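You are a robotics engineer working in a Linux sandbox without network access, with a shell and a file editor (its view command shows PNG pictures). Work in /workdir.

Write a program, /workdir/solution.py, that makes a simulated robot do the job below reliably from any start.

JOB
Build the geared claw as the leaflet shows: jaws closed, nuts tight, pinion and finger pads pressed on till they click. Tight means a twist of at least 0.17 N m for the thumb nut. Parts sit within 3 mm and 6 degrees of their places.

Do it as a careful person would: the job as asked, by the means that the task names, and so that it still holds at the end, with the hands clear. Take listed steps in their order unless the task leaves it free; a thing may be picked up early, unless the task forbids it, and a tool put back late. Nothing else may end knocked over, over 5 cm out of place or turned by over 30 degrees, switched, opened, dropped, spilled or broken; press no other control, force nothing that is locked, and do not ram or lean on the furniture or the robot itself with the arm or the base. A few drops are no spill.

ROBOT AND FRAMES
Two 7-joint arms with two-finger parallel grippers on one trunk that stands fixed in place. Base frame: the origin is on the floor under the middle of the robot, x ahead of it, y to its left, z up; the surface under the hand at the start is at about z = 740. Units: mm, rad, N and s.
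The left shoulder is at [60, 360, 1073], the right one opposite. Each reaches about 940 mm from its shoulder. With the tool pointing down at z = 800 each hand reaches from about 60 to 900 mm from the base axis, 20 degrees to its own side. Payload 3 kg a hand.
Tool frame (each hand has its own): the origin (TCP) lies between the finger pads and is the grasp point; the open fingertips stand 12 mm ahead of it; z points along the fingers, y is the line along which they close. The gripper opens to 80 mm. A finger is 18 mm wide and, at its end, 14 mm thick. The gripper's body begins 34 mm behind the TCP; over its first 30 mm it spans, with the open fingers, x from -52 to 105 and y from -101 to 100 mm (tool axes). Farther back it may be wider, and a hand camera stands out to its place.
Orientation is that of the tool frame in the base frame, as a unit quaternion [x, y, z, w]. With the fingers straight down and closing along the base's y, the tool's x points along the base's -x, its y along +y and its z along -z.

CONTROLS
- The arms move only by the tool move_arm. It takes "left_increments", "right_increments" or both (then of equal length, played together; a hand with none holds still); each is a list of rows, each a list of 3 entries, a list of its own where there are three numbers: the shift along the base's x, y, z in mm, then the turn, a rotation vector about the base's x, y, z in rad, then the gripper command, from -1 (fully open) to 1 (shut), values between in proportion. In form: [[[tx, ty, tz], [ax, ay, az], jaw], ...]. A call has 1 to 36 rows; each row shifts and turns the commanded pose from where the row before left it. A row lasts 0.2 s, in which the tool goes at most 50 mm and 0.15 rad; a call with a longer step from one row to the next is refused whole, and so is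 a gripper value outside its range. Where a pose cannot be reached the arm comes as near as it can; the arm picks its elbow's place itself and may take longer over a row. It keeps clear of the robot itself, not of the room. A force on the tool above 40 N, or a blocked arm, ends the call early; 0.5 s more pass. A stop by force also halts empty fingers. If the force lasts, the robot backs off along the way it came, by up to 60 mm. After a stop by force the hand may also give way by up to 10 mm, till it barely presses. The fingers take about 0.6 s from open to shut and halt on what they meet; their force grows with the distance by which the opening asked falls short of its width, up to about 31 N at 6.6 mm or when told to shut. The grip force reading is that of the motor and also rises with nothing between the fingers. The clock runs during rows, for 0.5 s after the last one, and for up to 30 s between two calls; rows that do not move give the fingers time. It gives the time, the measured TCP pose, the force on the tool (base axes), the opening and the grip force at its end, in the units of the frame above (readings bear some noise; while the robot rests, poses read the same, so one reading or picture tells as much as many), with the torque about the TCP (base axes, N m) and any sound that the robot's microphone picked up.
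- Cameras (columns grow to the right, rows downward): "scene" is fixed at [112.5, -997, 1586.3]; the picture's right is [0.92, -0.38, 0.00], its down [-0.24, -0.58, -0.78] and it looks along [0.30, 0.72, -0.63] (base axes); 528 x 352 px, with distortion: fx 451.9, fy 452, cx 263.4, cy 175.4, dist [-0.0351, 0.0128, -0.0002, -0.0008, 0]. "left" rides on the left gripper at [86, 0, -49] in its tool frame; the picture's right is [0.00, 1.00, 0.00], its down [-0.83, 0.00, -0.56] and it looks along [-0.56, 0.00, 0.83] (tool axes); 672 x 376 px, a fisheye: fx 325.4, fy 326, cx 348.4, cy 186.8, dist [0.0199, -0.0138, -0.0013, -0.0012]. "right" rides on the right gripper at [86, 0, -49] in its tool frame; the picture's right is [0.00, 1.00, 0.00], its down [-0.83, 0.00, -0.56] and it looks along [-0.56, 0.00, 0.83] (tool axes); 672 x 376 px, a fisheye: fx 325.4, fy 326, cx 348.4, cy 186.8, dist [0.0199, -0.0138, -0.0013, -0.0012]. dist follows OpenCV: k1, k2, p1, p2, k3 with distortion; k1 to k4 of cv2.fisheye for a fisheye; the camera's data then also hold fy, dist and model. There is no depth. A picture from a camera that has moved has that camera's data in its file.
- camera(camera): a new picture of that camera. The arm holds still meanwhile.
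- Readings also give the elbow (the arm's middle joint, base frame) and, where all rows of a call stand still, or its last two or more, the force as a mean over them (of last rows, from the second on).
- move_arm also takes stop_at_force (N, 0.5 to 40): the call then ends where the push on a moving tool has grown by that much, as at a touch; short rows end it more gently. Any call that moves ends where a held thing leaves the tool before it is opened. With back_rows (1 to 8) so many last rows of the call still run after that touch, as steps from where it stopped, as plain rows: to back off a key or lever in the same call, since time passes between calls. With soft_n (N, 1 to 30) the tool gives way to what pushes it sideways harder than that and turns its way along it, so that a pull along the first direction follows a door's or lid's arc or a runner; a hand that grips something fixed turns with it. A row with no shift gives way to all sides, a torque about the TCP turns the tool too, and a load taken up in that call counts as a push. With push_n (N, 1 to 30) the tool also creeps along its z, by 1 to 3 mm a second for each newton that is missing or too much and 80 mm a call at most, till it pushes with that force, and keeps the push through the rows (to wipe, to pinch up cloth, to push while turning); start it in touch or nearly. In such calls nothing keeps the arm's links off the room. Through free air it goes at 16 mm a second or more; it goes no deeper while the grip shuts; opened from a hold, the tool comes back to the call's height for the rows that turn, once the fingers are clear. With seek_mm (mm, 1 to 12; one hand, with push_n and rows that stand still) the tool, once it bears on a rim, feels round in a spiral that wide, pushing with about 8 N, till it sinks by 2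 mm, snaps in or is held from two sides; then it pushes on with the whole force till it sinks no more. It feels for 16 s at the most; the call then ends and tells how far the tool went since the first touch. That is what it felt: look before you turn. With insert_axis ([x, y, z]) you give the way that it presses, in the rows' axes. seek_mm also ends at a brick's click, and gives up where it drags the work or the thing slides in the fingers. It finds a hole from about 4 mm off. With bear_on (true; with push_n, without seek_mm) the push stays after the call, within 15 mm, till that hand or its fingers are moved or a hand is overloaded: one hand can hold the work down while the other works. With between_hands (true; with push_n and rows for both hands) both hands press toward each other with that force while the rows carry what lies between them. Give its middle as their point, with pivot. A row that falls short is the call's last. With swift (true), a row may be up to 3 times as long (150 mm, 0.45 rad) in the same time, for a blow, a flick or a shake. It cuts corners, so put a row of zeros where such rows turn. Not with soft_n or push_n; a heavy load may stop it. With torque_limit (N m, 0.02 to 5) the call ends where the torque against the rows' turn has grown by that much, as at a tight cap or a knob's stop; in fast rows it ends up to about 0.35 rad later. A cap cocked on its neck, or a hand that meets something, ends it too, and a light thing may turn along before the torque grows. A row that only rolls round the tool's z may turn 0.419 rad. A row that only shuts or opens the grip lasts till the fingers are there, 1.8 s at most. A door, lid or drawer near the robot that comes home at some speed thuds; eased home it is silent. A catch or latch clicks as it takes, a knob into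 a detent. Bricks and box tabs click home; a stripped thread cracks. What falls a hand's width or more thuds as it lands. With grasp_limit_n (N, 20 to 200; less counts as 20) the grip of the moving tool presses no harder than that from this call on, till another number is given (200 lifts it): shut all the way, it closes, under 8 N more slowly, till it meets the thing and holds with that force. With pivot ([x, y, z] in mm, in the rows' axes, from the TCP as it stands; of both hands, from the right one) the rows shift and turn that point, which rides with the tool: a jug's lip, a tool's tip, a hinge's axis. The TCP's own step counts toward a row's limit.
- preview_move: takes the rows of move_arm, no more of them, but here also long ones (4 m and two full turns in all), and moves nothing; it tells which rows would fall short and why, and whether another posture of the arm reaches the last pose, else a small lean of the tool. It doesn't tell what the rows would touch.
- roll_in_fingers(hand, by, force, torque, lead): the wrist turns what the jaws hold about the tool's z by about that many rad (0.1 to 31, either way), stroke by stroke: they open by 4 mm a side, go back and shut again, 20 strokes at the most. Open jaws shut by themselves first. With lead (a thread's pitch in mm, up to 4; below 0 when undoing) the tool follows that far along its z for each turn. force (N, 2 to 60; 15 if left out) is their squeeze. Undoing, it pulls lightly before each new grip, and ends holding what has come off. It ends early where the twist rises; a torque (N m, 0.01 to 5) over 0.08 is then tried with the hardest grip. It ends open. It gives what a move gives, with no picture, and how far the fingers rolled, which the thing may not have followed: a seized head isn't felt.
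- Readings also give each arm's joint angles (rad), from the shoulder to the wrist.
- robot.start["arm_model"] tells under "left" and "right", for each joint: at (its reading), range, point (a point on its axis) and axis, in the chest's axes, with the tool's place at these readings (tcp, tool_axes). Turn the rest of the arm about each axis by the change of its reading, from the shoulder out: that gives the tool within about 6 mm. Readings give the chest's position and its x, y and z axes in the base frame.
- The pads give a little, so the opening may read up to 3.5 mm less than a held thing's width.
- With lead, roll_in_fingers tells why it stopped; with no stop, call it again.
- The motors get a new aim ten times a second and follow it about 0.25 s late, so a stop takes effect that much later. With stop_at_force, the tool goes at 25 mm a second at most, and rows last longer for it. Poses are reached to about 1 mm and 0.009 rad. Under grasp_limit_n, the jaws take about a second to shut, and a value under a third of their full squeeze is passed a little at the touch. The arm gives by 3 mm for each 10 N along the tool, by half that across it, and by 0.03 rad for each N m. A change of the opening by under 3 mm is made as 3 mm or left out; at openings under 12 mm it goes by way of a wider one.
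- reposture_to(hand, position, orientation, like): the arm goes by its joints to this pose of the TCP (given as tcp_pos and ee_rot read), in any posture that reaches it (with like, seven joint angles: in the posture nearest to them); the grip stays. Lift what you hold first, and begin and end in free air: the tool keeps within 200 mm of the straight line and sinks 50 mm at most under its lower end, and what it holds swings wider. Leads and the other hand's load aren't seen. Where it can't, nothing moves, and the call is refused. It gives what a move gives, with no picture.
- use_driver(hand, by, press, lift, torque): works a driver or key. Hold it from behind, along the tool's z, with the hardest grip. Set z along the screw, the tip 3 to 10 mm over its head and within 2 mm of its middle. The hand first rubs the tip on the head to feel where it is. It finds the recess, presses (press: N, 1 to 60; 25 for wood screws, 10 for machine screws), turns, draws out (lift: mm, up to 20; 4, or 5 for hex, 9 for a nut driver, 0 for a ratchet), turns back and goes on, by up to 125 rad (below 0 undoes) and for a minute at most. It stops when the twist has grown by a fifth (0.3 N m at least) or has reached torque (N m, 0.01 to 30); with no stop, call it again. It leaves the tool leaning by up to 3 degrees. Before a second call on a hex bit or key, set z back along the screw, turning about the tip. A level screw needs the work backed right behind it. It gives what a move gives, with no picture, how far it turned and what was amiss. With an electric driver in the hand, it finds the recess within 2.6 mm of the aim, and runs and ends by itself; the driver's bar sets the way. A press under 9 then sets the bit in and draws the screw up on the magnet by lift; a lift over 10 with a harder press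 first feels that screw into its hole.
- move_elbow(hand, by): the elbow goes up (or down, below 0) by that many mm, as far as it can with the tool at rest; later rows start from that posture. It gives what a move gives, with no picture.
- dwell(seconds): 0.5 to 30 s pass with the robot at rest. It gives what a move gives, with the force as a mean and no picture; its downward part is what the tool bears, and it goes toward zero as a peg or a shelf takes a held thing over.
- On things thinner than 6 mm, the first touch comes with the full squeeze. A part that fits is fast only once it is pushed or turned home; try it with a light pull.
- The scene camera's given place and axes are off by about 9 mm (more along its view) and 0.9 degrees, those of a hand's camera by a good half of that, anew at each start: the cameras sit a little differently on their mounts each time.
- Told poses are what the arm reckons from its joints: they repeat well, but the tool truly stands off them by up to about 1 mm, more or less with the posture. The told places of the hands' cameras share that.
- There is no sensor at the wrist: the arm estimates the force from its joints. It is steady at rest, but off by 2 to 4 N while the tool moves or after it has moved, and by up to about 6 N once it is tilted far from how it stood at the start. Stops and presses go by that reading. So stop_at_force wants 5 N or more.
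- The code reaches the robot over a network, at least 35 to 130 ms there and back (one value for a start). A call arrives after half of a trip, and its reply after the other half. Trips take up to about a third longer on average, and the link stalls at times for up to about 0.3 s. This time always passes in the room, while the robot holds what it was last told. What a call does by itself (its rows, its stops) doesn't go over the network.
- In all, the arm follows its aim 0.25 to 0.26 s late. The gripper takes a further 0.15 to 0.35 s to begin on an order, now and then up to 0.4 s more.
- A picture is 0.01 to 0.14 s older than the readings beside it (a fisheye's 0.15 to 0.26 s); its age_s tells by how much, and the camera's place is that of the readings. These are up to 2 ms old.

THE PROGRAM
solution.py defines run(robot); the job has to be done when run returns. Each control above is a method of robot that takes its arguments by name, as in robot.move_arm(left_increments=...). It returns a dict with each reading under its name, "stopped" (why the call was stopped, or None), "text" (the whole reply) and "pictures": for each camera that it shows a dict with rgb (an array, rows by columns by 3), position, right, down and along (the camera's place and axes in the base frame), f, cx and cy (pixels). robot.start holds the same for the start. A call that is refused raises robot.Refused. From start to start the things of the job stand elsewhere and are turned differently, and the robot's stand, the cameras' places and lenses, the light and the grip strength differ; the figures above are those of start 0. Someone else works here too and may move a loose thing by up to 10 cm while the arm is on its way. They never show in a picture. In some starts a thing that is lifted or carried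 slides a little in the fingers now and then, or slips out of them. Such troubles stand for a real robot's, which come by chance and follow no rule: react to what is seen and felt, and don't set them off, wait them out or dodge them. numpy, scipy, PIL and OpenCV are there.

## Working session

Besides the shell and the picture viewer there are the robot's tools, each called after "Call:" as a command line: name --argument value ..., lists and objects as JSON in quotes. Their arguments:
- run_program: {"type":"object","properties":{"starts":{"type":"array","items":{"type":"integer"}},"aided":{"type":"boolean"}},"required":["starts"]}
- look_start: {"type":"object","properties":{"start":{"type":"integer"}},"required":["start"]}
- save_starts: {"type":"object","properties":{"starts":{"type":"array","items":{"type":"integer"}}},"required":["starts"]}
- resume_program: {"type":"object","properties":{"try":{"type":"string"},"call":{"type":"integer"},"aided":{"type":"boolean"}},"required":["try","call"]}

Start 0 reads:
clock: 0.0
left_tcp_pos: [656.4, 179.1, 1091.5]
left_ee_rot: [0.0, 1.0, 0.0, 0.0]
left_ft_force: [0.0, 0.0, 0.0]
left_wrist_torque: [0.0, 0.0, 0.0]
left_grip_width: 79.9
left_grip_force: 0.1
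left_joint angles: [0.204, 0.216, 0.098, 1.735, -0.023, 1.192, 0.309]
left_elbow: [202.9, 322.2, 1363.9]
right_tcp_pos: [479.5, -308.8, 1032.5]
right_ee_rot: [0.0, 1.0, 0.0, -0.001]
right_ft_force: [0.0, 0.0, 0.0]
right_wrist_torque: [0.0, 0.0, 0.0]
right_grip_width: 79.9
right_grip_force: 0.1
right_joint angles: [0.037, -0.33, 0.082, 2.529, 0.033, 0.944, 0.096]
right_elbow: [35.1, -353.8, 1399.0]
chest position: [-0.1, 0.1, 1073.1]
chest axes: [[1.0, 0.0, 0.0], [0.0, 1.0, 0.0], [0.0, 0.0, 1.0]]
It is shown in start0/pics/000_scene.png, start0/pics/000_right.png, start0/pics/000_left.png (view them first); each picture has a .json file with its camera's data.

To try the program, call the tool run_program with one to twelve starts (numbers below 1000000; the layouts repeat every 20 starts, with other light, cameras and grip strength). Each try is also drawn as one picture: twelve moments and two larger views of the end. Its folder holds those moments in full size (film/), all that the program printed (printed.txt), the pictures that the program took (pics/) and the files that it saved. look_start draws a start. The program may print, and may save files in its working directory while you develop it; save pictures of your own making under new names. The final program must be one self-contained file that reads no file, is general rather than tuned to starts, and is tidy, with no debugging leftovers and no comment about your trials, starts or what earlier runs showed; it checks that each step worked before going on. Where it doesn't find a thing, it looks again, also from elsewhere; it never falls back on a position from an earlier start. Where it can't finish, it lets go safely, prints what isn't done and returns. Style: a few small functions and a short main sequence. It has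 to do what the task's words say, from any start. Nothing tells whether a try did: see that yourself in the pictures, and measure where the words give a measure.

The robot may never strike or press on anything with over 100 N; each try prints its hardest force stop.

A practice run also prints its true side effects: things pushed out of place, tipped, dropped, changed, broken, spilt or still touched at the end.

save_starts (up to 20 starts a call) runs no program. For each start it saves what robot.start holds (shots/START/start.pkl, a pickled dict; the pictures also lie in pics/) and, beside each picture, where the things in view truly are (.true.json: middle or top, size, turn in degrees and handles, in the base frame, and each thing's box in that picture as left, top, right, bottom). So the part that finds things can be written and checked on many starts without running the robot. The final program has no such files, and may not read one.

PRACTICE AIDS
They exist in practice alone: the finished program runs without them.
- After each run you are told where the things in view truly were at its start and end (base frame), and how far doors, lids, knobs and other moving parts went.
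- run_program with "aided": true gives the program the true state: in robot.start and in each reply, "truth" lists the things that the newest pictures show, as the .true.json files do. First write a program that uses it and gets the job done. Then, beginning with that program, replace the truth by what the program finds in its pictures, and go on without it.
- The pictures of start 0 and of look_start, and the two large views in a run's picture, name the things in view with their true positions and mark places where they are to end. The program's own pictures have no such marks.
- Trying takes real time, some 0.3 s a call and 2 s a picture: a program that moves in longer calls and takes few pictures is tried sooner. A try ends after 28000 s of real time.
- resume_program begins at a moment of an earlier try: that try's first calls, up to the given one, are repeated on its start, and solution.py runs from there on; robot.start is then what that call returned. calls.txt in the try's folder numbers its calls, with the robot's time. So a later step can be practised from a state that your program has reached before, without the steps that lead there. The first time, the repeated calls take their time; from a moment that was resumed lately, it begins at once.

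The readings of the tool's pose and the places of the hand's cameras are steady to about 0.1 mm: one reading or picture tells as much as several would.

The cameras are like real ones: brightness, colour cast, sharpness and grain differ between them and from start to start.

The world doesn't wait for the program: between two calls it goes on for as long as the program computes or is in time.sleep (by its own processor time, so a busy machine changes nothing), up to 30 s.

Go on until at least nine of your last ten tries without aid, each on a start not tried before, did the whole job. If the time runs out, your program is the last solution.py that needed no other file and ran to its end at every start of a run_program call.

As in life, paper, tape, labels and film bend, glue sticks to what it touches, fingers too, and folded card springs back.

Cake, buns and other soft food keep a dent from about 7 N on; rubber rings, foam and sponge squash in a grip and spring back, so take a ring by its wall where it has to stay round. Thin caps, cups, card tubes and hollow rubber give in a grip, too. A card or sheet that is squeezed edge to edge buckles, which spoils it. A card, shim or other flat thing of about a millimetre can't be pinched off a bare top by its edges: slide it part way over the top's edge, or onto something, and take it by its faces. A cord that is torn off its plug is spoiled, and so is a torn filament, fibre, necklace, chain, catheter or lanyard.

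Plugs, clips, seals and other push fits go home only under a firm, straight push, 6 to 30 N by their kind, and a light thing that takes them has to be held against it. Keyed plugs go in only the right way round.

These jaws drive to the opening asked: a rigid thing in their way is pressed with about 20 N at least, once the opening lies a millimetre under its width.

```bash
cd /workdir; ls -laR . | head -50; cat start0/pics/*.json; python3 -c "import cv2, scipy, numpy; print(cv2.__version__, scipy.__version__, numpy.__version__)"; nproc; free -g
```

```text
.:
total 16
drwxr-xr-x  4 agent agent 4096 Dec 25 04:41 .
drwxr-xr-x 22 root  root  4096 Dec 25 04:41 ..
drwxr-xr-x  2 agent agent 4096 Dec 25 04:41 pics
drwxr-xr-x  3 agent agent 4096 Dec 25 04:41 start0

./pics:
total 8
drwxr-xr-x 2 agent agent 4096 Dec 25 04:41 .
drwxr-xr-x 4 agent agent 4096 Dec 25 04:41 ..

./start0:
total 12
drwxr-xr-x 3 agent agent 4096 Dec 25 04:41 .
drwxr-xr-x 4 agent agent 4096 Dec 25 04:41 ..
drwxr-xr-x 2 agent agent 4096 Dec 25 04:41 pics

./start0/pics:
total 1060
drwxr-xr-x 2 agent agent   4096 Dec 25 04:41 .
drwxr-xr-x 3 agent agent   4096 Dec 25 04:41 ..
-rw-r--r-- 1 agent agent    268 Jan  1  1970 000_left.json
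-rw-r--r-- 1 agent agent 373111 Jan  1  1970 000_left.png
-rw-r--r-- 1 agent agent    274 Jan  1  1970 000_right.json
-rw-r--r-- 1 agent agent 359419 Jan  1  1970 000_right.png
-rw-r--r-- 1 agent agent    276 Jan  1  1970 000_scene.json
-rw-r--r-- 1 agent agent 326149 Jan  1  1970 000_scene.png
{"position": [570.4, 179.2, 1140.6], "right": [0.0003, 1.0, 0.0003], "down": [0.8275, -0.0004, 0.5615], "along": [0.5615, 0.0, -0.8276], "f": 325.4, "cx": 348.4, "cy": 186.8, "fy": 326.0, "dist": [0.0199, -0.0138, -0.0013, -0.0012], "model": "fisheye", "age_s": 0.194}{"position": [394.1, -309.7, 1082.1], "right": [-0.0003, 1.0, -0.0003], "down": [0.8282, 0.0004, 0.5604], "along": [0.5604, -0.0001, -0.8282], "f": 325.4, "cx": 348.4, "cy": 186.8, "fy": 326.0, "dist": [0.0199, -0.0138, -0.0013, -0.0012], "model": "fisheye", "age_s": 0.189}{"position": [112.5, -997.0, 1586.3], "right": [0.9247, -0.3808, 0.0], "down": [-0.2394, -0.5815, -0.7775], "along": [0.2961, 0.719, -0.6288], "f": 451.9, "cx": 263.4, "cy": 175.4, "fy": 452.0, "dist": [-0.0351, 0.0128, -0.0002, -0.0008, 0], "model": "radial", "age_s": 0.039}4.12.0 1.16.1 2.3.5
2
               total        used        free      shared  buff/cache   available
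Mem:               3           0           3           0           0           3
Swap:              0           0           0
```

View /workdir/start0/pics/000_scene.png

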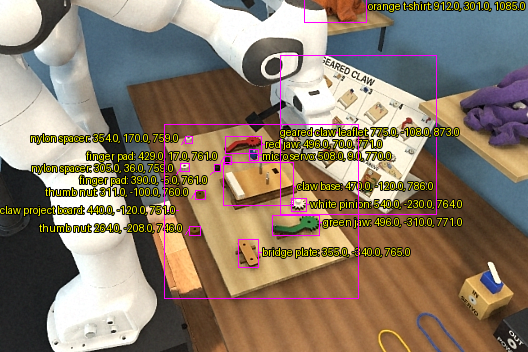

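View /workdir/start0/pics/000_right.png

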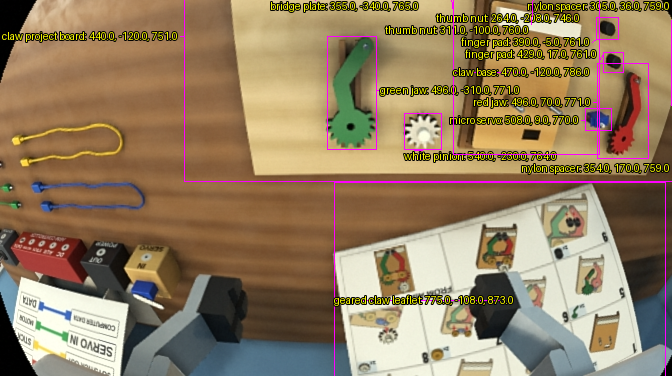

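View /workdir/start0/pics/000_left.png

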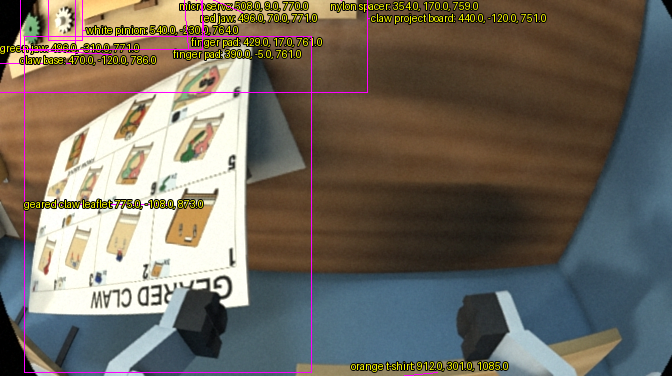

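Call:
save_starts --starts '[0,1,2,3,4,5,6,7,8,9,10,11,12,13,14,15,16,17,18,19]'

```text
shots/0: start.pkl, pics/000_scene.true.json, pics/000_right.true.json, pics/000_left.true.json
shots/1: start.pkl, pics/000_scene.true.json, pics/000_right.true.json, pics/000_left.true.json
shots/2: start.pkl, pics/000_scene.true.json, pics/000_right.true.json, pics/000_left.true.json
shots/3: start.pkl, pics/000_scene.true.json, pics/000_right.true.json, pics/000_left.true.json
shots/4: start.pkl, pics/000_scene.true.json, pics/000_right.true.json, pics/000_left.true.json
shots/5: start.pkl, pics/000_scene.true.json, pics/000_right.true.json, pics/000_left.true.json
shots/6: start.pkl, pics/000_scene.true.json, pics/000_right.true.json, pics/000_left.true.json
shots/7: start.pkl, pics/000_scene.true.json, pics/000_right.true.json, pics/000_left.true.json
shots/8: start.pkl, pics/000_scene.true.json, pics/000_right.true.json, pics/000_left.true.json
shots/9: start.pkl, pics/000_scene.true.json, pics/000_right.true.json, pics/000_left.true.json
shots/10: start.pkl, pics/000_scene.true.json, pics/000_right.true.json, pics/000_left.true.json
shots/11: start.pkl, pics/000_scene.true.json, pics/000_right.true.json, pics/000_left.true.json
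shots/12: start.pkl, pics/000_scene.true.json, pics/000_right.true.json, pics/000_left.true.json
shots/13: start.pkl, pics/000_scene.true.json, pics/000_right.true.json, pics/000_left.true.json
shots/14: start.pkl, pics/000_scene.true.json, pics/000_right.true.json, pics/000_left.true.json
shots/15: start.pkl, pics/000_scene.true.json, pics/000_right.true.json, pics/000_left.true.json
shots/16: start.pkl, pics/000_scene.true.json, pics/000_right.true.json, pics/000_left.true.json
shots/17: start.pkl, pics/000_scene.true.json, pics/000_right.true.json, pics/000_left.true.json
shots/18: start.pkl, pics/000_scene.true.json, pics/000_right.true.json, pics/000_left.true.json
shots/19: start.pkl, pics/000_scene.true.json, pics/000_right.true.json, pics/000_left.true.json
```

```bash
cd /workdir; ls shots/0 shots/0/pics; cat shots/0/pics/000_scene.true.json; echo; python3 -c "
import pickle
s=pickle.load(open('shots/0/start.pkl','rb'))
for k,v in s.items():
    if k!='pictures': print(k, v)
print({k:{kk:(vv.shape if hasattr(vv,'shape') and vv.ndim>1 else vv) for kk,vv in v.items()} for k,v in s['pictures'].items()})
"
```

```text
shots/0:
pics
start.pkl

shots/0/pics:
000_left.json
000_left.png
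000_left.true.json
000_right.json
000_right.png
000_right.true.json
000_scene.json
000_scene.png
000_scene.true.json
{"time_s": 0.0, "things": [{"name": "micro servo", "centre": [508.0, 9.0, 770.0], "size": [32.0, 12.0, 32.0], "yaw": 103.0, "tilt": 0, "foot_top_z": [754.0, 786.0], "box": [249, 149, 258, 160]}, {"name": "bridge plate", "centre": [355.0, -340.0, 765.0], "size": [80.0, 24.0, 6.0], "yaw": -90.0, "tilt": 0, "foot_top_z": [762.0, 768.0], "box": [238, 239, 258, 267]}, {"name": "red jaw", "centre": [496.0, 70.0, 771.0], "size": [53.0, 121.0, 19.0], "yaw": -90.0, "tilt": 0, "foot_top_z": [762.0, 781.0], "box": [225, 136, 261, 153]}, {"name": "nylon spacer", "centre": [305.0, 36.0, 759.0], "size": [22.0, 22.0, 10.0], "yaw": -141.0, "tilt": 0, "foot_top_z": [754.0, 764.0], "box": [180, 163, 189, 171]}, {"name": "green jaw", "centre": [496.0, -310.0, 771.0], "size": [52.0, 120.0, 19.0], "yaw": -90.0, "tilt": 0, "foot_top_z": [762.0, 781.0], "box": [272, 215, 319, 235]}, {"name": "nylon spacer", "centre": [354.0, 170.0, 759.0], "size": [22.0, 22.0, 10.0], "yaw": -56.0, "tilt": 0, "foot_top_z": [754.0, 764.0], "box": [185, 136, 192, 143]}, {"name": "white pinion", "centre": [540.0, -230.0, 764.0], "size": [40.0, 40.0, 20.0], "yaw": -90.0, "tilt": 0, "foot_top_z": [754.0, 774.0], "box": [291, 198, 306, 211]}, {"name": "thumb nut", "centre": [264.0, -208.0, 746.0], "size": [25.0, 25.0, 13.0], "yaw": 109.0, "tilt": 0, "foot_top_z": [740.0, 753.0], "box": [189, 226, 200, 235]}, {"name": "finger pad", "centre": [429.0, 17.0, 761.0], "size": [17.0, 17.0, 15.0], "yaw": -142.0, "tilt": 0, "foot_top_z": [754.0, 769.0], "box": [224, 156, 231, 164]}, {"name": "thumb nut", "centre": [311.0, -100.0, 760.0], "size": [25.0, 25.0, 13.0], "yaw": 11.0, "tilt": 0, "foot_top_z": [754.0,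 767.0], "box": [195, 190, 205, 199]}, {"name": "finger pad", "centre": [390.0, -5.0, 761.0], "size": [17.0, 17.0, 15.0], "yaw": 90.0, "tilt": 0, "foot_top_z": [754.0, 769.0], "box": [214, 164, 220, 171]}, {"name": "orange t-shirt", "centre": [912.0, 301.0, 1085.0], "corners": [[825.0, 262.0, 1060.0], [883.0, 186.0, 1060.0], [1014.0, 258.0, 1052.0], [879.0, 394.0, 1097.0]], "top_z": 1145.0, "own_corners": [[885.0, 343.0, 1051.0], [922.0, 304.0, 1051.0], [888.0, 192.0, 1051.0], [878.0, 270.0, 1051.0]], "lies_open": 0.16, "neck": [897.0, 279.0, 1120.0], "box": [304, -5, 366, 22]}, {"name": "claw base", "centre": [470.0, -120.0, 786.0], "size": [110.0, 162.0, 63.0], "yaw": -90.0, "tilt": 0, "foot_top_z": [754.0, 817.0], "box": [223, 162, 293, 205]}, {"name": "claw project board", "centre": [440.0, -120.0, 751.0], "size": [620.0, 320.0, 22.0], "yaw": -90.0, "tilt": 0, "foot_top_z": [740.0, 762.0], "box": [164, 124, 358, 298]}, {"name": "geared claw leaflet", "centre": [775.0, -108.0, 873.0], "size": [420.0, 193.0, 265.0], "yaw": -73.0, "tilt": 0, "foot_top_z": [740.0, 1005.0], "box": [280, 55, 436, 214]}]}
stopped None
text clock: 0.0
left_tcp_pos: [656.4, 179.1, 1091.5]
left_ee_rot: [0.0, 1.0, 0.0, 0.0]
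left_ft_force: [0.0, 0.0, 0.0]
left_wrist_torque: [0.0, 0.0, 0.0]
left_grip_width: 79.9
left_grip_force: 0.1
left_joint angles: [0.204, 0.216, 0.098, 1.735, -0.023, 1.192, 0.309]
left_elbow: [202.9, 322.2, 1363.9]
right_tcp_pos: [479.5, -308.8, 1032.5]
right_ee_rot: [0.0, 1.0, 0.0, -0.001]
right_ft_force: [0.0, 0.0, 0.0]
right_wrist_torque: [0.0, 0.0, 0.0]
right_grip_width: 79.9
right_grip_force: 0.1
right_joint angles: [0.037, -0.33, 0.082, 2.529, 0.033, 0.944, 0.096]
right_elbow: [35.1, -353.8, 1399.0]
chest position: [-0.1, 0.1, 1073.1]
chest axes: [[1.0, 0.0, 0.0], [0.0, 1.0, 0.0], [0.0, 0.0, 1.0]]
clock 0.0
left_tcp_pos [656.4, 179.1, 1091.5]
left_ee_rot [0.0, 1.0, 0.0, 0.0]
left_ft_force [0.0, 0.0, 0.0]
left_wrist_torque [0.0, 0.0, 0.0]
left_grip_width 79.9
left_grip_force 0.1
left_joint angles [0.204, 0.216, 0.098, 1.735, -0.023, 1.192, 0.309]
left_elbow [202.9, 322.2, 1363.9]
right_tcp_pos [479.5, -308.8, 1032.5]
right_ee_rot [0.0, 1.0, 0.0, -0.001]
right_ft_force [0.0, 0.0, 0.0]
right_wrist_torque [0.0, 0.0, 0.0]
right_grip_width 79.9
right_grip_force 0.1
right_joint angles [0.037, -0.33, 0.082, 2.529, 0.033, 0.944, 0.096]
right_elbow [35.1, -353.8, 1399.0]
chest position [-0.1, 0.1, 1073.1]
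chest axes [[1.0, 0.0, 0.0], [0.0, 1.0, 0.0], [0.0, 0.0, 1.0]]
arm_model {'left': {'at': [0.2049, 0.21572, 0.09826, 1.73556, -0.02269, 1.19154, 0.30892], 'range': [[-2.86234, 2.86234], [-1.72788, 1.72788], [-2.86234, 2.86234], [0.10472, 3.03687], [-2.86234, 2.86234], [-0.57596, 3.12414], [-3.64774, 2.07694]], 'point': [[60.0, 360.0, 0.0], [60.0, 360.0, 0.0], [126.2, 346.2, 308.7], [203.1, 322.0, 291.1], [572.6, 205.9, 225.5], [572.6, 205.9, 225.5], [656.4, 179.2, 118.5]], 'axis': [[0.0, 0.0, -1.0], [0.2034, 0.9791, 0.0], [-0.2096, 0.0435, -0.9768], [0.2963, 0.9549, -0.021], [-0.8848, 0.2827, 0.3704], [0.3043, 0.9526, 0.0], [0.0, -0.0001, 1.0]], 'slides': [False, False, False, False, False, False, False], 'tcp': [656.4, 179.2, 18.5], 'tool_axes': [[-1.0, 0.0003, 0.0], [0.0003, 1.0, 0.0001], [0.0, 0.0001, -1.0]]}, 'right': {'at': [0.03752, -0.33022, 0.08186, 2.52881, 0.03246, 0.9437, 0.09547], 'range': [[-2.86234, 2.86234], [-1.72788, 1.72788], [-2.86234, 2.86234], [0.10472, 3.03687], [-2.86234, 2.86234], [-0.57596, 3.12414], [-3.64774, 2.07694]], 'point': [[60.0, -360.0, 0.0], [60.0, -360.0, 0.0], [-42.4, -363.8, 298.9], [35.1, -354.2, 325.6], [392.3, -317.2, 166.5], [392.3, -317.2, 166.5], [479.7, -308.8, 59.4]], 'axis': [[0.0, 0.0, 1.0], [-0.0375, 0.9993, 0.0], [-0.3241, -0.0122, 0.9459], [-0.1146, 0.9931, -0.0265], [0.8052, 0.0773, -0.588], [-0.0957, 0.9954, -0.0003], [-0.0014, -0.0004, -1.0]], 'slides': [False, False, False, False, False, False, False], 'tcp': [479.6, -308.9, -40.6], 'tool_axes': [[-1.0, -0.0005, 0.0014], [-0.0005, 1.0, -0.0004], [-0.0014, -0.0004, -1.0]]}}
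{'scene': {'position': array([ 112.5, -997. , 1586.3]), 'right': array([ 0.9247, -0.3808,  0.    ]), 'down': array([-0.2394, -0.5815, -0.7775]), 'along': array([ 0.2961,  0.719 , -0.6288]), 'f': 451.9, 'cx': 263.4, 'cy': 175.4, 'fy': 452.0, 'dist': array([-0.0351,  0.0128, -0.0002, -0.0008,  0.    ]), 'model': 'radial', 'age_s': 0.039, 'rgb': (352, 528, 3)}, 'right': {'position': array([ 394.1, -309.7, 1082.1]), 'right': array([-3.e-04,  1.e+00, -3.e-04]), 'down': array([8.282e-01, 4.000e-04, 5.604e-01]), 'along': array([ 5.604e-01, -1.000e-04, -8.282e-01]), 'f': 325.4, 'cx': 348.4, 'cy': 186.8, 'fy': 326.0, 'dist': array([ 0.0199, -0.0138, -0.0013, -0.0012]), 'model': 'fisheye', 'age_s': 0.189, 'rgb': (376, 672, 3)}, 'left': {'position': array([ 570.4,  179.2, 1140.6]), 'right': array([3.e-04, 1.e+00, 3.e-04]), 'down': array([ 8.275e-01, -4.000e-04,  5.615e-01]), 'along': array([ 0.5615,  0.    , -0.8276]), 'f': 325.4, 'cx': 348.4, 'cy': 186.8, 'fy': 326.0, 'dist': array([ 0.0199, -0.0138, -0.0013, -0.0012]), 'model': 'fisheye', 'age_s': 0.194, 'rgb': (376, 672, 3)}}
```

```bash
cd /workdir; mkdir -p v; python3 -c "
import pickle, numpy as np
from PIL import Image
for b in range(4):
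    ims=[]
    for i in range(b*6,min(20,b*6+6)):
        s=pickle.load(open(f'shots/{i}/start.pkl','rb'))
        ims.append(s['pictures']['scene']['rgb'])
    while len(ims)<6: ims.append(ims[0]*0)
    Image.fromarray(np.vstack([np.hstack(ims[:3]),np.hstack(ims[3:])])).save(f'v/scenes{b}.png')
"
```

```text
(no output)
```

View /workdir/v/scenes0.png

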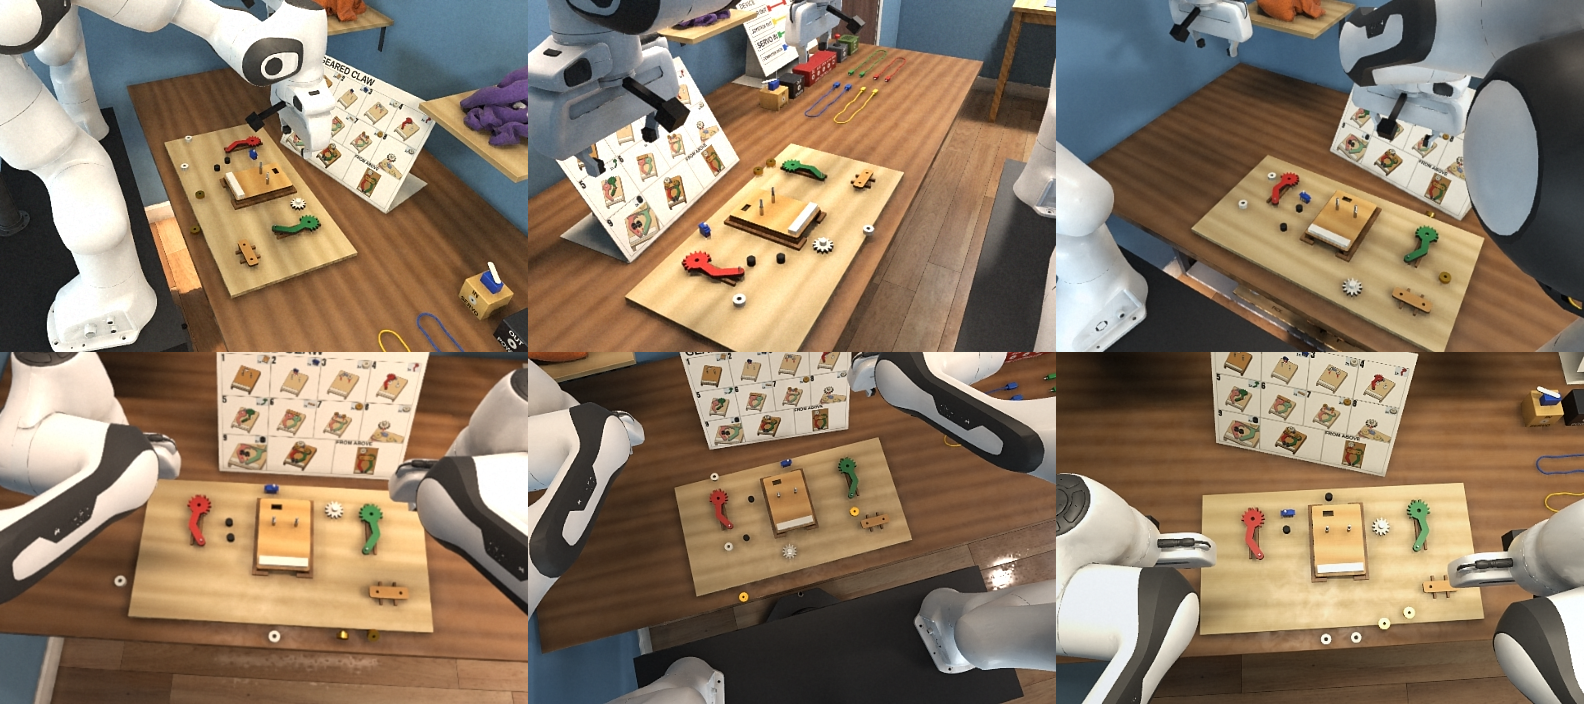

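View /workdir/v/scenes1.png

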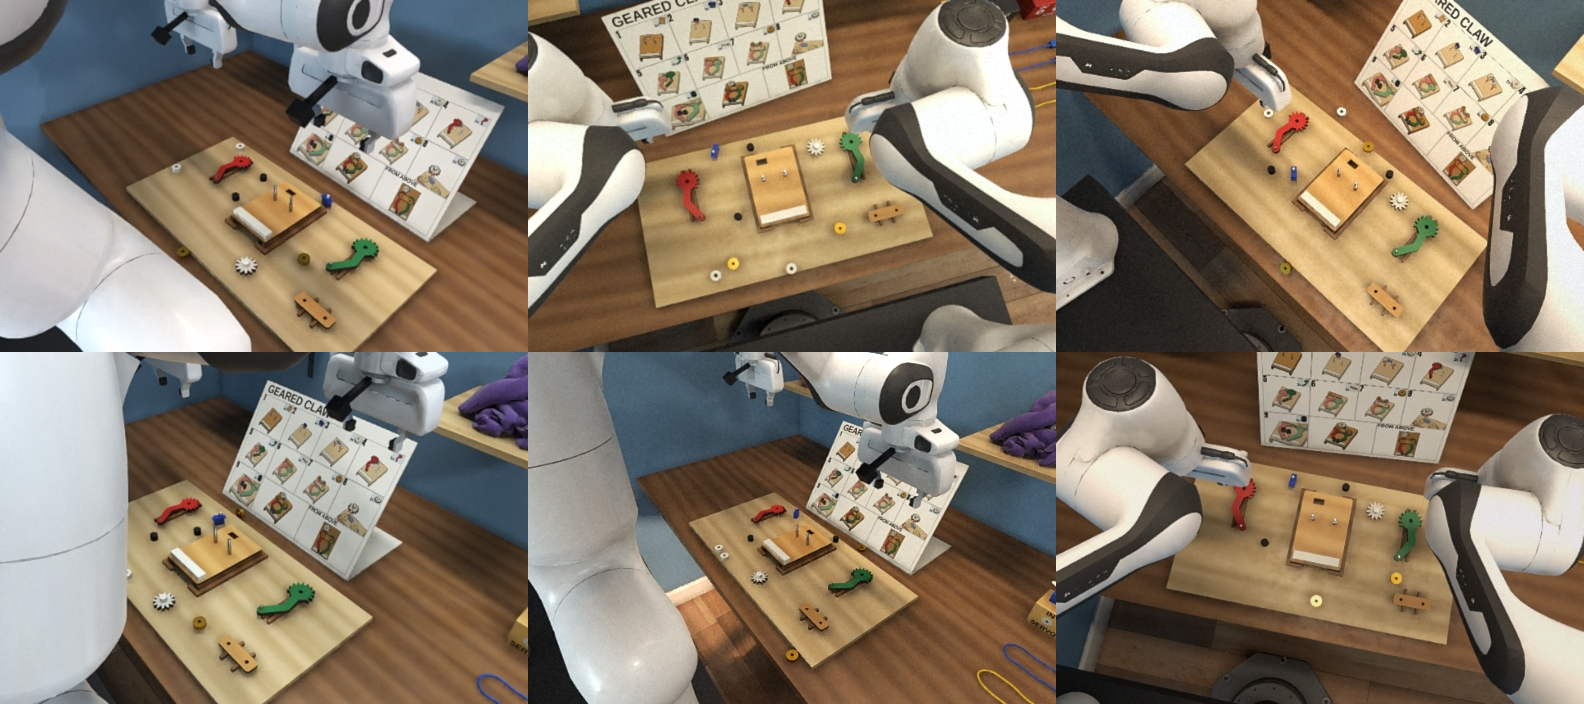

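```bash
cd /workdir; python3 -c "
import json,pickle,numpy as np
for i in range(20):
    s=pickle.load(open(f'shots/{i}/start.pkl','rb'))
    T={}
    for c in ['scene','left','right']:
        for t in json.load(open(f'shots/{i}/pics/000_{c}.true.json'))['things']:
            T[(t['name'],tuple(t['centre']))]=t
    print('==',i,'L',s['left_tcp_pos'],'R',s['right_tcp_pos'],'cam',s['pictures']['scene']['position'])
    print('   '+'; '.join(f\"{n[0].replace('claw ','').replace('geared ','')} {[int(x) for x in n[1]]} {t.get('yaw')}\" for n,t in sorted(T.items())))
"
```

```text
== 0 L [656.4, 179.1, 1091.5] R [479.5, -308.8, 1032.5] cam [ 112.5 -997.  1586.3]
   bridge plate [355, -340, 765] -90.0; base [470, -120, 786] -90.0; project board [440, -120, 751] -90.0; finger pad [390, -5, 761] 90.0; finger pad [429, 17, 761] -142.0; leaflet [775, -108, 873] -73.0; green jaw [496, -310, 771] -90.0; micro servo [508, 9, 770] 103.0; nylon spacer [305, 36, 759] -141.0; nylon spacer [354, 170, 759] -56.0; orange t-shirt [912, 301, 1085] None; red jaw [496, 70, 771] -90.0; thumb nut [264, -208, 746] 109.0; thumb nut [311, -100, 760] 11.0; white pinion [540, -230, 764] -90.0
== 1 L [601.7, 341.6, 1081.1] R [595.3, -194.8, 1052.7] cam [ 177.7  670.5 1353.1]
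   bridge plate [455, -190, 765] -90.0; base [570, 30, 786] -90.0; project board [540, 30, 751] -90.0; finger pad [499, 134, 761] -2.0; finger pad [545, 166, 761] 108.0; leaflet [869, 63, 873] -87.0; green jaw [596, -160, 771] -90.0; micro servo [675, 138, 770] -19.0; nylon spacer [381, -23, 759] 0.0; nylon spacer [512, 256, 759] 175.0; orange t-shirt [1012, 452, 1085] None; purple t-shirt [1018, -300, 1085] None; red jaw [596, 220, 771] -90.0; thumb nut [690, -155, 760] -144.0; thumb nut [698, -107, 760] 29.0; white pinion [444, 62, 764] 36.0
== 2 L [527.9, 397.0, 1102.6] R [478.9, -80.2, 1065.2] cam [-114.6 -252.5 1500.1]
   bridge plate [355, -190, 765] -90.0; base [470, 30, 786] -90.0; project board [440, 30, 751] -90.0; finger pad [390, 145, 761] 90.0; finger pad [460, 145, 761] 90.0; leaflet [769, -26, 873] -101.0; green jaw [496, -160, 771] -90.0; micro servo [495, 149, 770] -101.0; nylon spacer [403, 276, 759] 69.0; nylon spacer [524, 272, 759] 3.0; orange t-shirt [912, 451, 1085] None; red jaw [496, 220, 771] -90.0; thumb nut [441, -232, 760] -175.0; thumb nut [610, -144, 751] -179.0; white pinion [325, -70, 764] -21.0
== 3 L [643.2, 253.4, 1031.1] R [629.4, -264.6, 1022.9] cam [ 296.6    9.3 1669.2]
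   bridge plate [555, -240, 765] -90.0; base [670, -20, 786] -90.0; project board [640, -20, 751] -90.0; finger pad [660, 95, 761] 90.0; finger pad [696, 101, 761] -167.0; leaflet [930, -74, 873] -90.0; green jaw [696, -210, 771] -90.0; micro servo [781, 12, 770] 90.0; nylon spacer [457, -9, 745] 39.0; nylon spacer [554, 320, 745] 172.0; red jaw [696, 170, 771] -90.0; thumb nut [466, -146, 752] -94.0; thumb nut [470, -207, 750] -96.0; white pinion [740, -130, 764] -90.0
== 4 L [575.9, 332.5, 1075.5] R [566.1, -264.0, 1095.9] cam [ 214.4   34.6 1742.9]
   bridge plate [355, -240, 765] -90.0; base [470, -20, 786] -90.0; project board [440, -20, 751] -90.0; finger pad [402, 120, 761] 29.0; finger pad [507, 81, 761] -49.0; leaflet [767, -52, 873] -96.0; green jaw [496, -210, 771] -90.0; micro servo [584, -42, 770] 92.0; nylon spacer [390, 173, 759] -134.0; nylon spacer [598, 168, 759] -162.0; orange t-shirt [912, 401, 1085] None; purple t-shirt [918, -350, 1085] None; red jaw [496, 170, 771] -90.0; thumb nut [246, 166, 746] 131.0; thumb nut [397, -192, 760] 3.0; white pinion [334, 13, 764] -147.0
== 5 L [576.6, 281.3, 1050.6] R [525.7, -249.4, 1064.9] cam [ 442.7   36.4 1692.2]
   bridge plate [555, -240, 765] -90.0; base [670, -20, 786] -90.0; project board [640, -20, 751] -90.0; finger pad [703, 95, 761] 71.0; finger pad [777, -6, 761] 80.0; green jaw [696, -210, 771] -90.0; micro servo [740, 90, 770] -90.0; nylon spacer [457, -46, 745] -96.0; nylon spacer [457, 19, 745] -56.0; red jaw [696, 170, 771] -90.0; thumb nut [482, -107, 760] -48.0; thumb nut [502, -163, 760] 69.0; white pinion [699, -121, 764] 128.0
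== 6 L [496.5, 143.4, 1030.9] R [448.5, -281.8, 1059.9] cam [ -22.6 -629.4 1421.8]
   bridge plate [355, -340, 765] -90.0; base [470, -120, 786] -90.0; project board [440, -120, 751] -90.0; finger pad [444, -15, 761] -5.0; finger pad [536, -5, 761] -73.0; leaflet [762, -167, 873] -92.0; green jaw [496, -310, 771] -90.0; micro servo [580, -164, 770] 73.0; nylon spacer [405, 165, 759] 0.0; nylon spacer [576, 130, 759] -168.0; red jaw [496, 70, 771] -90.0; thumb nut [268, -66, 746] 159.0; thumb nut [425, -246, 760] -103.0; white pinion [334, -183, 764] 153.0
== 7 L [550.7, 169.8, 1022.2] R [481.7, -294.9, 1012.1] cam [ 284.   -41.  1674.5]
   bridge plate [355, -290, 765] -90.0; base [470, -70, 786] -90.0; project board [440, -70, 751] -90.0; finger pad [427, 28, 761] -162.0; finger pad [576, -34, 761] -107.0; leaflet [774, -44, 873] -83.0; green jaw [496, -260, 771] -90.0; micro servo [584, 46, 770] -26.0; nylon spacer [290, -59, 759] -28.0; nylon spacer [315, 101, 759] -82.0; orange t-shirt [912, 351, 1085] None; red jaw [496, 120, 771] -90.0; thumb nut [330, 59, 760] -140.0; thumb nut [347, -183, 760] 68.0; white pinion [540, -180, 764] -90.0
== 8 L [481.1, 232.4, 1004.4] R [610.7, -266.7, 1099.6] cam [ 243.5 -173.8 1655.1]
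   bridge plate [405, -190, 765] -90.0; base [520, 30, 786] -90.0; project board [490, 30, 751] -90.0; finger pad [453, 179, 761] 96.0; finger pad [625, -24, 761] -26.0; leaflet [823, -22, 873] -100.0; green jaw [546, -160, 771] -90.0; micro servo [479, 133, 770] -138.0; nylon spacer [552, 288, 759] 176.0; nylon spacer [680, 168, 745] -163.0; red jaw [546, 220, 771] -90.0; thumb nut [321, 3, 750] -67.0; thumb nut [644, 55, 760] 129.0; white pinion [590, -80, 764] -90.0
== 9 L [593.1, 346.7, 1007.9] R [654.6, -171.8, 1063.7] cam [  77.9 -571.6 1390.9]
   bridge plate [355, -190, 765] -90.0; base [470, 30, 786] -90.0; project board [440, 30, 751] -90.0; finger pad [408, 174, 761] -129.0; finger pad [492, 129, 761] 59.0; leaflet [739, 30, 873] -90.0; green jaw [496, -160, 771] -90.0; micro servo [551, 128, 770] 159.0; nylon spacer [305, 105, 759] -86.0; orange t-shirt [912, 451, 1085] None; purple t-shirt [918, -300, 1085] None; red jaw [496, 220, 771] -90.0; thumb nut [345, -94, 760] 49.0; thumb nut [614, 132, 752] 86.0; white pinion [325, -6, 764] 158.0
== 10 L [610.2, 233.0, 1086.8] R [591.1, -307.5, 1023.0] cam [  73.  -679.2 1356.8]
   bridge plate [405, -290, 765] -90.0; base [520, -70, 786] -90.0; project board [490, -70, 751] -90.0; finger pad [440, 45, 761] 90.0; finger pad [633, -103, 761] 77.0; leaflet [789, -101, 873] -87.0; green jaw [546, -260, 771] -90.0; micro servo [617, 65, 770] -143.0; nylon spacer [343, 16, 759] 14.0; nylon spacer [346, 57, 759] 67.0; orange t-shirt [962, 351, 1085] None; purple t-shirt [968, -400, 1085] None; red jaw [546, 120, 771] -90.0; thumb nut [316, -334, 746] 44.0; thumb nut [678, -162, 746] -162.0; white pinion [376, -109, 764] 89.0
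== 11 L [568.1, 146.8, 1032.2] R [612.9, -325.1, 1005.2] cam [ 370.9  -97.5 1688.9]
   bridge plate [455, -290, 765] -90.0; base [570, -70, 786] -90.0; project board [540, -70, 751] -90.0; finger pad [520, 49, 761] -156.0; finger pad [681, -104, 761] 139.0; leaflet [864, -89, 873] -85.0; green jaw [596, -260, 771] -90.0; micro servo [670, 17, 770] 175.0; nylon spacer [507, 214, 759] -145.0; nylon spacer [716, 147, 750] -85.0; red jaw [596, 120, 771] -90.0; thumb nut [417, -88, 760] -152.0; thumb nut [498, -249, 760] 46.0; white pinion [640, -180, 764] -90.0
== 12 L [604.5, 233.8, 1086.4] R [500.2, -178.1, 1095.9] cam [ 246.1 -652.8 1462.9]
   bridge plate [405, -290, 765] -90.0; base [520, -70, 786] -90.0; project board [490, -70, 751] -90.0; finger pad [510, 45, 761] 90.0; finger pad [619, 65, 761] -101.0; leaflet [801, -124, 873] -96.0; green jaw [546, -260, 771] -90.0; micro servo [562, 46, 770] 58.0; nylon spacer [458, 168, 759] 65.0; nylon spacer [538, 231, 759] 171.0; orange t-shirt [962, 351, 1085] None; red jaw [546, 120, 771] -90.0; thumb nut [317, -292, 752] -89.0; thumb nut [594, -323, 760] -85.0; white pinion [378, -94, 764] 101.0
== 13 L [516.2, 142.1, 1064.4] R [467.7, -314.5, 1094.4] cam [ 304.9  -58.7 1677.6]
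   bridge plate [355, -290, 765] -90.0; base [470, -70, 786] -90.0; project board [440, -70, 751] -90.0; finger pad [474, 65, 761] -86.0; finger pad [579, -36, 761] -15.0; leaflet [774, -24, 873] -80.0; green jaw [496, -260, 771] -90.0; micro servo [583, -100, 770] 59.0; nylon spacer [257, -178, 745] -178.0; nylon spacer [494, 175, 759] -10.0; red jaw [496, 120, 771] -90.0; thumb nut [314, -212, 760] -170.0; thumb nut [492, -180, 760] -176.0; white pinion [438, -162, 764] 174.0
== 14 L [591.7, 332.6, 1068.7] R [593.9, -163.1, 1075.0] cam [ 246.1  581.6 1511.5]
   bridge plate [355, -240, 765] -90.0; base [470, -20, 786] -90.0; project board [440, -20, 751] -90.0; finger pad [396, 92, 761] -134.0; finger pad [504, 74, 761] 125.0; leaflet [765, -74, 873] -94.0; green jaw [496, -210, 771] -90.0; micro servo [401, 125, 770] -170.0; nylon spacer [292, 298, 752] 149.0; nylon spacer [405, 181, 759] -142.0; orange t-shirt [912, 401, 1085] None; purple t-shirt [918, -350, 1085] None; red jaw [496, 170, 771] -90.0; thumb nut [313, -86, 760] -79.0; thumb nut [629, -170, 746] 112.0; white pinion [511, -115, 764] -98.0
== 15 L [552.5, 289.4, 1052.7] R [491.9, -209.9, 1014.7] cam [ 223.3   28.9 1741. ]
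   bridge plate [355, -240, 765] -90.0; base [470, -20, 786] -90.0; project board [440, -20, 751] -90.0; finger pad [390, 95, 761] 90.0; finger pad [491, 76, 761] -79.0; leaflet [738, -34, 873] -96.0; green jaw [496, -210, 771] -90.0; micro servo [580, 9, 770] 131.0; nylon spacer [295, -132, 759] 13.0; nylon spacer [318, 319, 745] 174.0; red jaw [496, 170, 771] -90.0; thumb nut [300, -306, 760] -36.0; thumb nut [310, 51, 760] 35.0; white pinion [540, -130, 764] -90.0
== 16 L [448.2, 253.3, 1088.8] R [648.2, -225.8, 1014.5] cam [ 266.4  620.3 1439.7]
   bridge plate [455, -190, 765] -90.0; base [570, 30, 786] -90.0; project board [540, 30, 751] -90.0; finger pad [528, 158, 761] 6.0; finger pad [588, 150, 761] -142.0; leaflet [861, 22, 873] -86.0; green jaw [596, -160, 771] -90.0; micro servo [640, 140, 770] -90.0; nylon spacer [406, 321, 759] 118.0; nylon spacer [529, 300, 759] 53.0; red jaw [596, 220, 771] -90.0; thumb nut [390, -32, 760] -25.0; thumb nut [416, 88, 760] 74.0; white pinion [640, -80, 764] -90.0
== 17 L [584.8, 222.5, 1105.6] R [563.7, -160.2, 1057.0] cam [ 363.4  612.6 1332.9]
   bridge plate [555, -240, 765] -90.0; base [670, -20, 786] -90.0; project board [640, -20, 751] -90.0; finger pad [631, 114, 761] -85.0; finger pad [778, 81, 761] 168.0; leaflet [930, -65, 873] -88.0; green jaw [696, -210, 771] -90.0; micro servo [703, 119, 770] -13.0; nylon spacer [482, 151, 759] -158.0; nylon spacer [612, 243, 759] 16.0; red jaw [696, 170, 771] -90.0; thumb nut [457, -233, 746] 66.0; thumb nut [534, -148, 760] -25.0; white pinion [740, -130, 764] -90.0
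== 18 L [472.2, 220.9, 1071.1] R [567.4, -139.8, 1078.6] cam [ 320.7   18.5 1719.2]
   bridge plate [405, -190, 765] -90.0; base [520, 30, 786] -90.0; project board [490, 30, 751] -90.0; finger pad [488, 141, 761] 165.0; finger pad [631, 96, 761] -3.0; leaflet [828, 44, 873] -78.0; green jaw [546, -160, 771] -90.0; micro servo [536, 155, 770] -156.0; nylon spacer [402, 150, 759] 154.0; nylon spacer [624, 275, 759] 126.0; purple t-shirt [968, -300, 1085] None; red jaw [546, 220, 771] -90.0; thumb nut [321, 162, 751] 64.0; thumb nut [339, -234, 760] -20.0; white pinion [590, -80, 764] -90.0
== 19 L [523.5, 189.9, 1089.3] R [590.5, -250.6, 1111.1] cam [ 375.  -579.6 1477.5]
   bridge plate [355, -240, 765] -90.0; base [470, -20, 786] -90.0; project board [440, -20, 751] -90.0; finger pad [450, 115, 761] 131.0; finger pad [582, 110, 761] -63.0; leaflet [755, -64, 873] -80.0; green jaw [496, -210, 771] -90.0; micro servo [509, 79, 770] -153.0; nylon spacer [265, 192, 745] 1.0; nylon spacer [334, 240, 759] -12.0; orange t-shirt [912, 401, 1085] None; purple t-shirt [918, -350, 1085] None; red jaw [496, 170, 771] -90.0; thumb nut [266, 38, 752] -104.0; thumb nut [289, -109, 760] 129.0; white pinion [497, -111, 764] -89.0
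```

```bash
cd /workdir; python3 -c "
import json,pickle,numpy as np
for i in range(20):
    T={}
    for c in ['scene','left','right']:
        for t in json.load(open(f'shots/{i}/pics/000_{c}.true.json'))['things']:
            T[(t['name'],tuple(t['centre']))]=t
    for n,t in sorted(T.items()):
        if t.get('tilt') and 'shirt' not in n[0]: print(i,{k:v for k,v in t.items() if k!='box'})
    print(i,[ (t['size'],t['foot_top_z']) for n,t in T.items() if n[0] in('claw base','geared claw leaflet')], set(k for t in T.values() if 'shirt' not in t['name'] for k in t)-{'name','centre','size','yaw','tilt','foot_top_z','box'})
"
```

```text
0 [([110.0, 162.0, 63.0], [754.0, 817.0]), ([420.0, 193.0, 265.0], [740.0, 1005.0])] set()
1 [([110.0, 162.0, 63.0], [754.0, 817.0]), ([420.0, 193.0, 265.0], [740.0, 1005.0])] set()
2 {'name': 'thumb nut', 'centre': [610.0, -144.0, 751.0], 'size': [25.0, 25.0, 13.0], 'yaw': -179.0, 'tilt': 50, 'foot_top_z': [737.0, 765.0]}
2 [([110.0, 162.0, 63.0], [754.0, 817.0]), ([420.0, 193.0, 265.0], [740.0, 1005.0])] set()
3 {'name': 'thumb nut', 'centre': [466.0, -146.0, 752.0], 'size': [25.0, 25.0, 13.0], 'yaw': -94.0, 'tilt': 90, 'foot_top_z': [735.0, 768.0]}
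3 {'name': 'thumb nut', 'centre': [470.0, -207.0, 750.0], 'size': [25.0, 25.0, 13.0], 'yaw': -96.0, 'tilt': 43, 'foot_top_z': [734.0, 766.0]}
3 [([110.0, 162.0, 63.0], [754.0, 817.0]), ([420.0, 193.0, 265.0], [740.0, 1005.0])] set()
4 {'name': 'thumb nut', 'centre': [246.0, 166.0, 746.0], 'size': [25.0, 25.0, 13.0], 'yaw': 131.0, 'tilt': 180, 'foot_top_z': [740.0, 753.0]}
4 [([420.0, 193.0, 265.0], [740.0, 1005.0]), ([110.0, 162.0, 63.0], [754.0, 817.0])] set()
5 [([110.0, 162.0, 63.0], [754.0, 817.0])] set()
6 [([110.0, 162.0, 63.0], [754.0, 817.0]), ([420.0, 193.0, 265.0], [740.0, 1005.0])] set()
7 [([110.0, 162.0, 63.0], [754.0, 817.0]), ([420.0, 193.0, 265.0], [740.0, 1005.0])] set()
8 {'name': 'nylon spacer', 'centre': [680.0, 168.0, 745.0], 'size': [22.0, 22.0, 10.0], 'yaw': -163.0, 'tilt': 180, 'foot_top_z': [740.0, 750.0]}
8 {'name': 'thumb nut', 'centre': [321.0, 3.0, 750.0], 'size': [25.0, 25.0, 13.0], 'yaw': -67.0, 'tilt': 39, 'foot_top_z': [734.0, 765.0]}
8 [([110.0, 162.0, 63.0], [754.0, 817.0]), ([420.0, 193.0, 265.0], [740.0, 1005.0])] set()
9 {'name': 'thumb nut', 'centre': [614.0, 132.0, 752.0], 'size': [25.0, 25.0, 13.0], 'yaw': 86.0, 'tilt': 90, 'foot_top_z': [735.0, 768.0]}
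9 [([420.0, 193.0, 265.0], [740.0, 1005.0]), ([110.0, 162.0, 63.0], [754.0, 817.0])] set()
10 {'name': 'thumb nut', 'centre': [678.0, -162.0, 746.0], 'size': [25.0, 25.0, 13.0], 'yaw': -162.0, 'tilt': 180, 'foot_top_z': [740.0, 753.0]}
10 [([420.0, 193.0, 265.0], [740.0, 1005.0]), ([110.0, 162.0, 63.0], [754.0, 817.0])] set()
11 {'name': 'nylon spacer', 'centre': [716.0, 147.0, 750.0], 'size': [22.0, 22.0, 10.0], 'yaw': -85.0, 'tilt': 90, 'foot_top_z': [736.0, 765.0]}
11 [([110.0, 162.0, 63.0], [754.0, 817.0]), ([420.0, 193.0, 265.0], [740.0, 1005.0])] set()
12 {'name': 'thumb nut', 'centre': [317.0, -292.0, 752.0], 'size': [25.0, 25.0, 13.0], 'yaw': -89.0, 'tilt': 90, 'foot_top_z': [735.0, 768.0]}
12 [([110.0, 162.0, 63.0], [754.0, 817.0]), ([420.0, 193.0, 265.0], [740.0, 1005.0])] set()
13 [([110.0, 162.0, 63.0], [754.0, 817.0]), ([420.0, 193.0, 265.0], [740.0, 1005.0])] set()
14 {'name': 'nylon spacer', 'centre': [292.0, 298.0, 752.0], 'size': [22.0, 22.0, 10.0], 'yaw': 149.0, 'tilt': 55, 'foot_top_z': [736.0, 768.0]}
14 {'name': 'thumb nut', 'centre': [629.0, -170.0, 746.0], 'size': [25.0, 25.0, 13.0], 'yaw': 112.0, 'tilt': 180, 'foot_top_z': [740.0, 753.0]}
14 [([420.0, 193.0, 265.0], [740.0, 1005.0]), ([110.0, 162.0, 63.0], [754.0, 817.0])] set()
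15 [([110.0, 162.0, 63.0], [754.0, 817.0]), ([420.0, 193.0, 265.0], [740.0, 1005.0])] set()
16 [([110.0, 162.0, 63.0], [754.0, 817.0]), ([420.0, 193.0, 265.0], [740.0, 1005.0])] set()
17 [([110.0, 162.0, 63.0], [754.0, 817.0]), ([420.0, 193.0, 265.0], [740.0, 1005.0])] set()
18 {'name': 'thumb nut', 'centre': [321.0, 162.0, 751.0], 'size': [25.0, 25.0, 13.0], 'yaw': 64.0, 'tilt': 60, 'foot_top_z': [734.0, 769.0]}
18 [([110.0, 162.0, 63.0], [754.0, 817.0]), ([420.0, 193.0, 265.0], [740.0, 1005.0])] set()
19 {'name': 'thumb nut', 'centre': [266.0, 38.0, 752.0], 'size': [25.0, 25.0, 13.0], 'yaw': -104.0, 'tilt': 90, 'foot_top_z': [735.0, 768.0]}
19 [([420.0, 193.0, 265.0], [740.0, 1005.0]), ([110.0, 162.0, 63.0], [754.0, 817.0])] set()
```

Call:
look_start --start 3

```text
clock: 0.0
left_tcp_pos: [643.2, 253.4, 1031.1]
left_ee_rot: [-0.001, 1.0, 0.0, 0.0]
left_ft_force: [0.0, 0.0, 0.0]
left_wrist_torque: [0.0, 0.0, 0.0]
left_grip_width: 80.0
left_grip_force: 0.2
left_joint angles: [0.124, 0.171, 0.059, 1.955, -0.012, 1.016, 0.19]
left_elbow: [193.0, 337.9, 1369.9]
right_tcp_pos: [629.4, -264.6, 1022.9]
right_ee_rot: [-0.001, 1.0, 0.0, 0.0]
right_ft_force: [0.0, 0.0, 0.0]
right_wrist_torque: [0.0, 0.0, 0.0]
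right_grip_width: 80.0
right_grip_force: 0.1
right_joint angles: [0.096, 0.134, 0.073, 2.026, -0.012, 0.981, 0.175]
right_elbow: [183.0, -342.2, 1375.0]
chest position: [0.2, 0.1, 1073.0]
chest axes: [[1.0, 0.0004, 0.0], [-0.0004, 1.0, 0.0], [0.0, 0.0, 1.0]]
pictures: runs/002_start3/pics/000_scene.png, runs/002_start3/pics/000_right.png, runs/002_start3/pics/000_left.png
```

```bash
mkdir -p /workdir/dev && cd /workdir && cat > dev/lib0.py <<'EOF'
import numpy as np, cv2, pickle, time
from scipy.spatial.transform import Rotation as Rot
DOWN = np.array([[-1.,0,0],[0,1,0],[0,0,-1]])
def Rz(a): return Rot.from_rotvec([0,0,a]).as_matrix()
def Ry(a): return Rot.from_rotvec([0,a,0]).as_matrix()
def Rx(a): return Rot.from_rotvec([a,0,0]).as_matrix()
CAM_P=np.array([86.,0,-49]); CAM_R=np.array([[0,1,0],[-.828,0,-.561],[-.561,0,.828]]).T
class Arm:
    def __init__(s, robot, side):
        s.r=robot; s.side=side; s.last=robot.start; s.jaw=-1.0
        if robot.start[side+'_grip_width']<70: s.jaw=1.0
    @property
    def p(s): return np.array(s.last[s.side+'_tcp_pos'],float)
    @property
    def R(s): return Rot.from_quat(s.last[s.side+'_ee_rot']).as_matrix()
    def rows(s, rows, **kw):
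        s.last=s.r.move_arm(**{s.side+'_increments':[[list(map(float,a)),list(map(float,b)),float(j)] for a,b,j in rows]},**kw)
        return s.last
    def go(s,p=None,R=None,jaw=None,step=45,rest=0,**kw):
        if jaw is not None: s.jaw=jaw
        d=np.zeros(3) if p is None else np.array(p,float)-s.p
        w=np.zeros(3) if R is None else Rot.from_matrix(R@s.R.T).as_rotvec()
        n=int(max(1,np.ceil(np.linalg.norm(d)/step),np.ceil(np.linalg.norm(w)/0.14)))
        rows=[(d/n,w/n,s.jaw)]*n+[((0,0,0),(0,0,0),s.jaw)]*rest
        while rows:
            s.rows(rows[:36],**kw); rows=rows[36:]
            if s.last['stopped']: print('stopped',s.last['stopped']); break
        return s.last
    def cam_to(s,c,R):
        return s.go(np.array(c,float)-R@CAM_P,R,rest=1)
    def pic(s,name=None):
        r=s.r.camera(camera=s.side)
        return r['pictures'][s.side]
    def show(s,tag=''):
        l=s.last; k=s.side
        print(tag,'t',l['clock'],'p',l[k+'_tcp_pos'],'q',l[k+'_ee_rot'],'F',l[k+'_ft_force'],'T',l[k+'_wrist_torque'],'w',l[k+'_grip_width'],'gf',l[k+'_grip_force'],'stop',l['stopped'])
EOF
cat > dev/e1.py <<'EOF'
def run(robot):
    print(robot.start.get('truth'))
    L=Arm(robot,'left'); Rr=Arm(robot,'right')
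    Rr.go([450,-400,1100])
    n=np.array([-0.892,0,0.452]); up=np.array([0.452,0,0.892]); c=np.array([710,30,872.])
    R=Ry(-np.radians(29))@DOWN
    L.cam_to(c+n*300,R); print(L.last['text']); print(L.last['pictures'].keys())
    L.pic()
    for v in (75,-15,-95):
        for u in (150,50,-50,-150):
            if v<-50: R=Ry(-np.radians(15))@DOWN; t=c+up*v+np.array([0,u,0]); L.cam_to(t-(R@CAM_R)[:,2]*150,R)
            else: L.cam_to(c+n*130+up*v+np.array([0,u,0]),R)
            L.show(); L.pic()
EOF
cat dev/lib0.py dev/e1.py > solution.py
```

```text
(no output)
```

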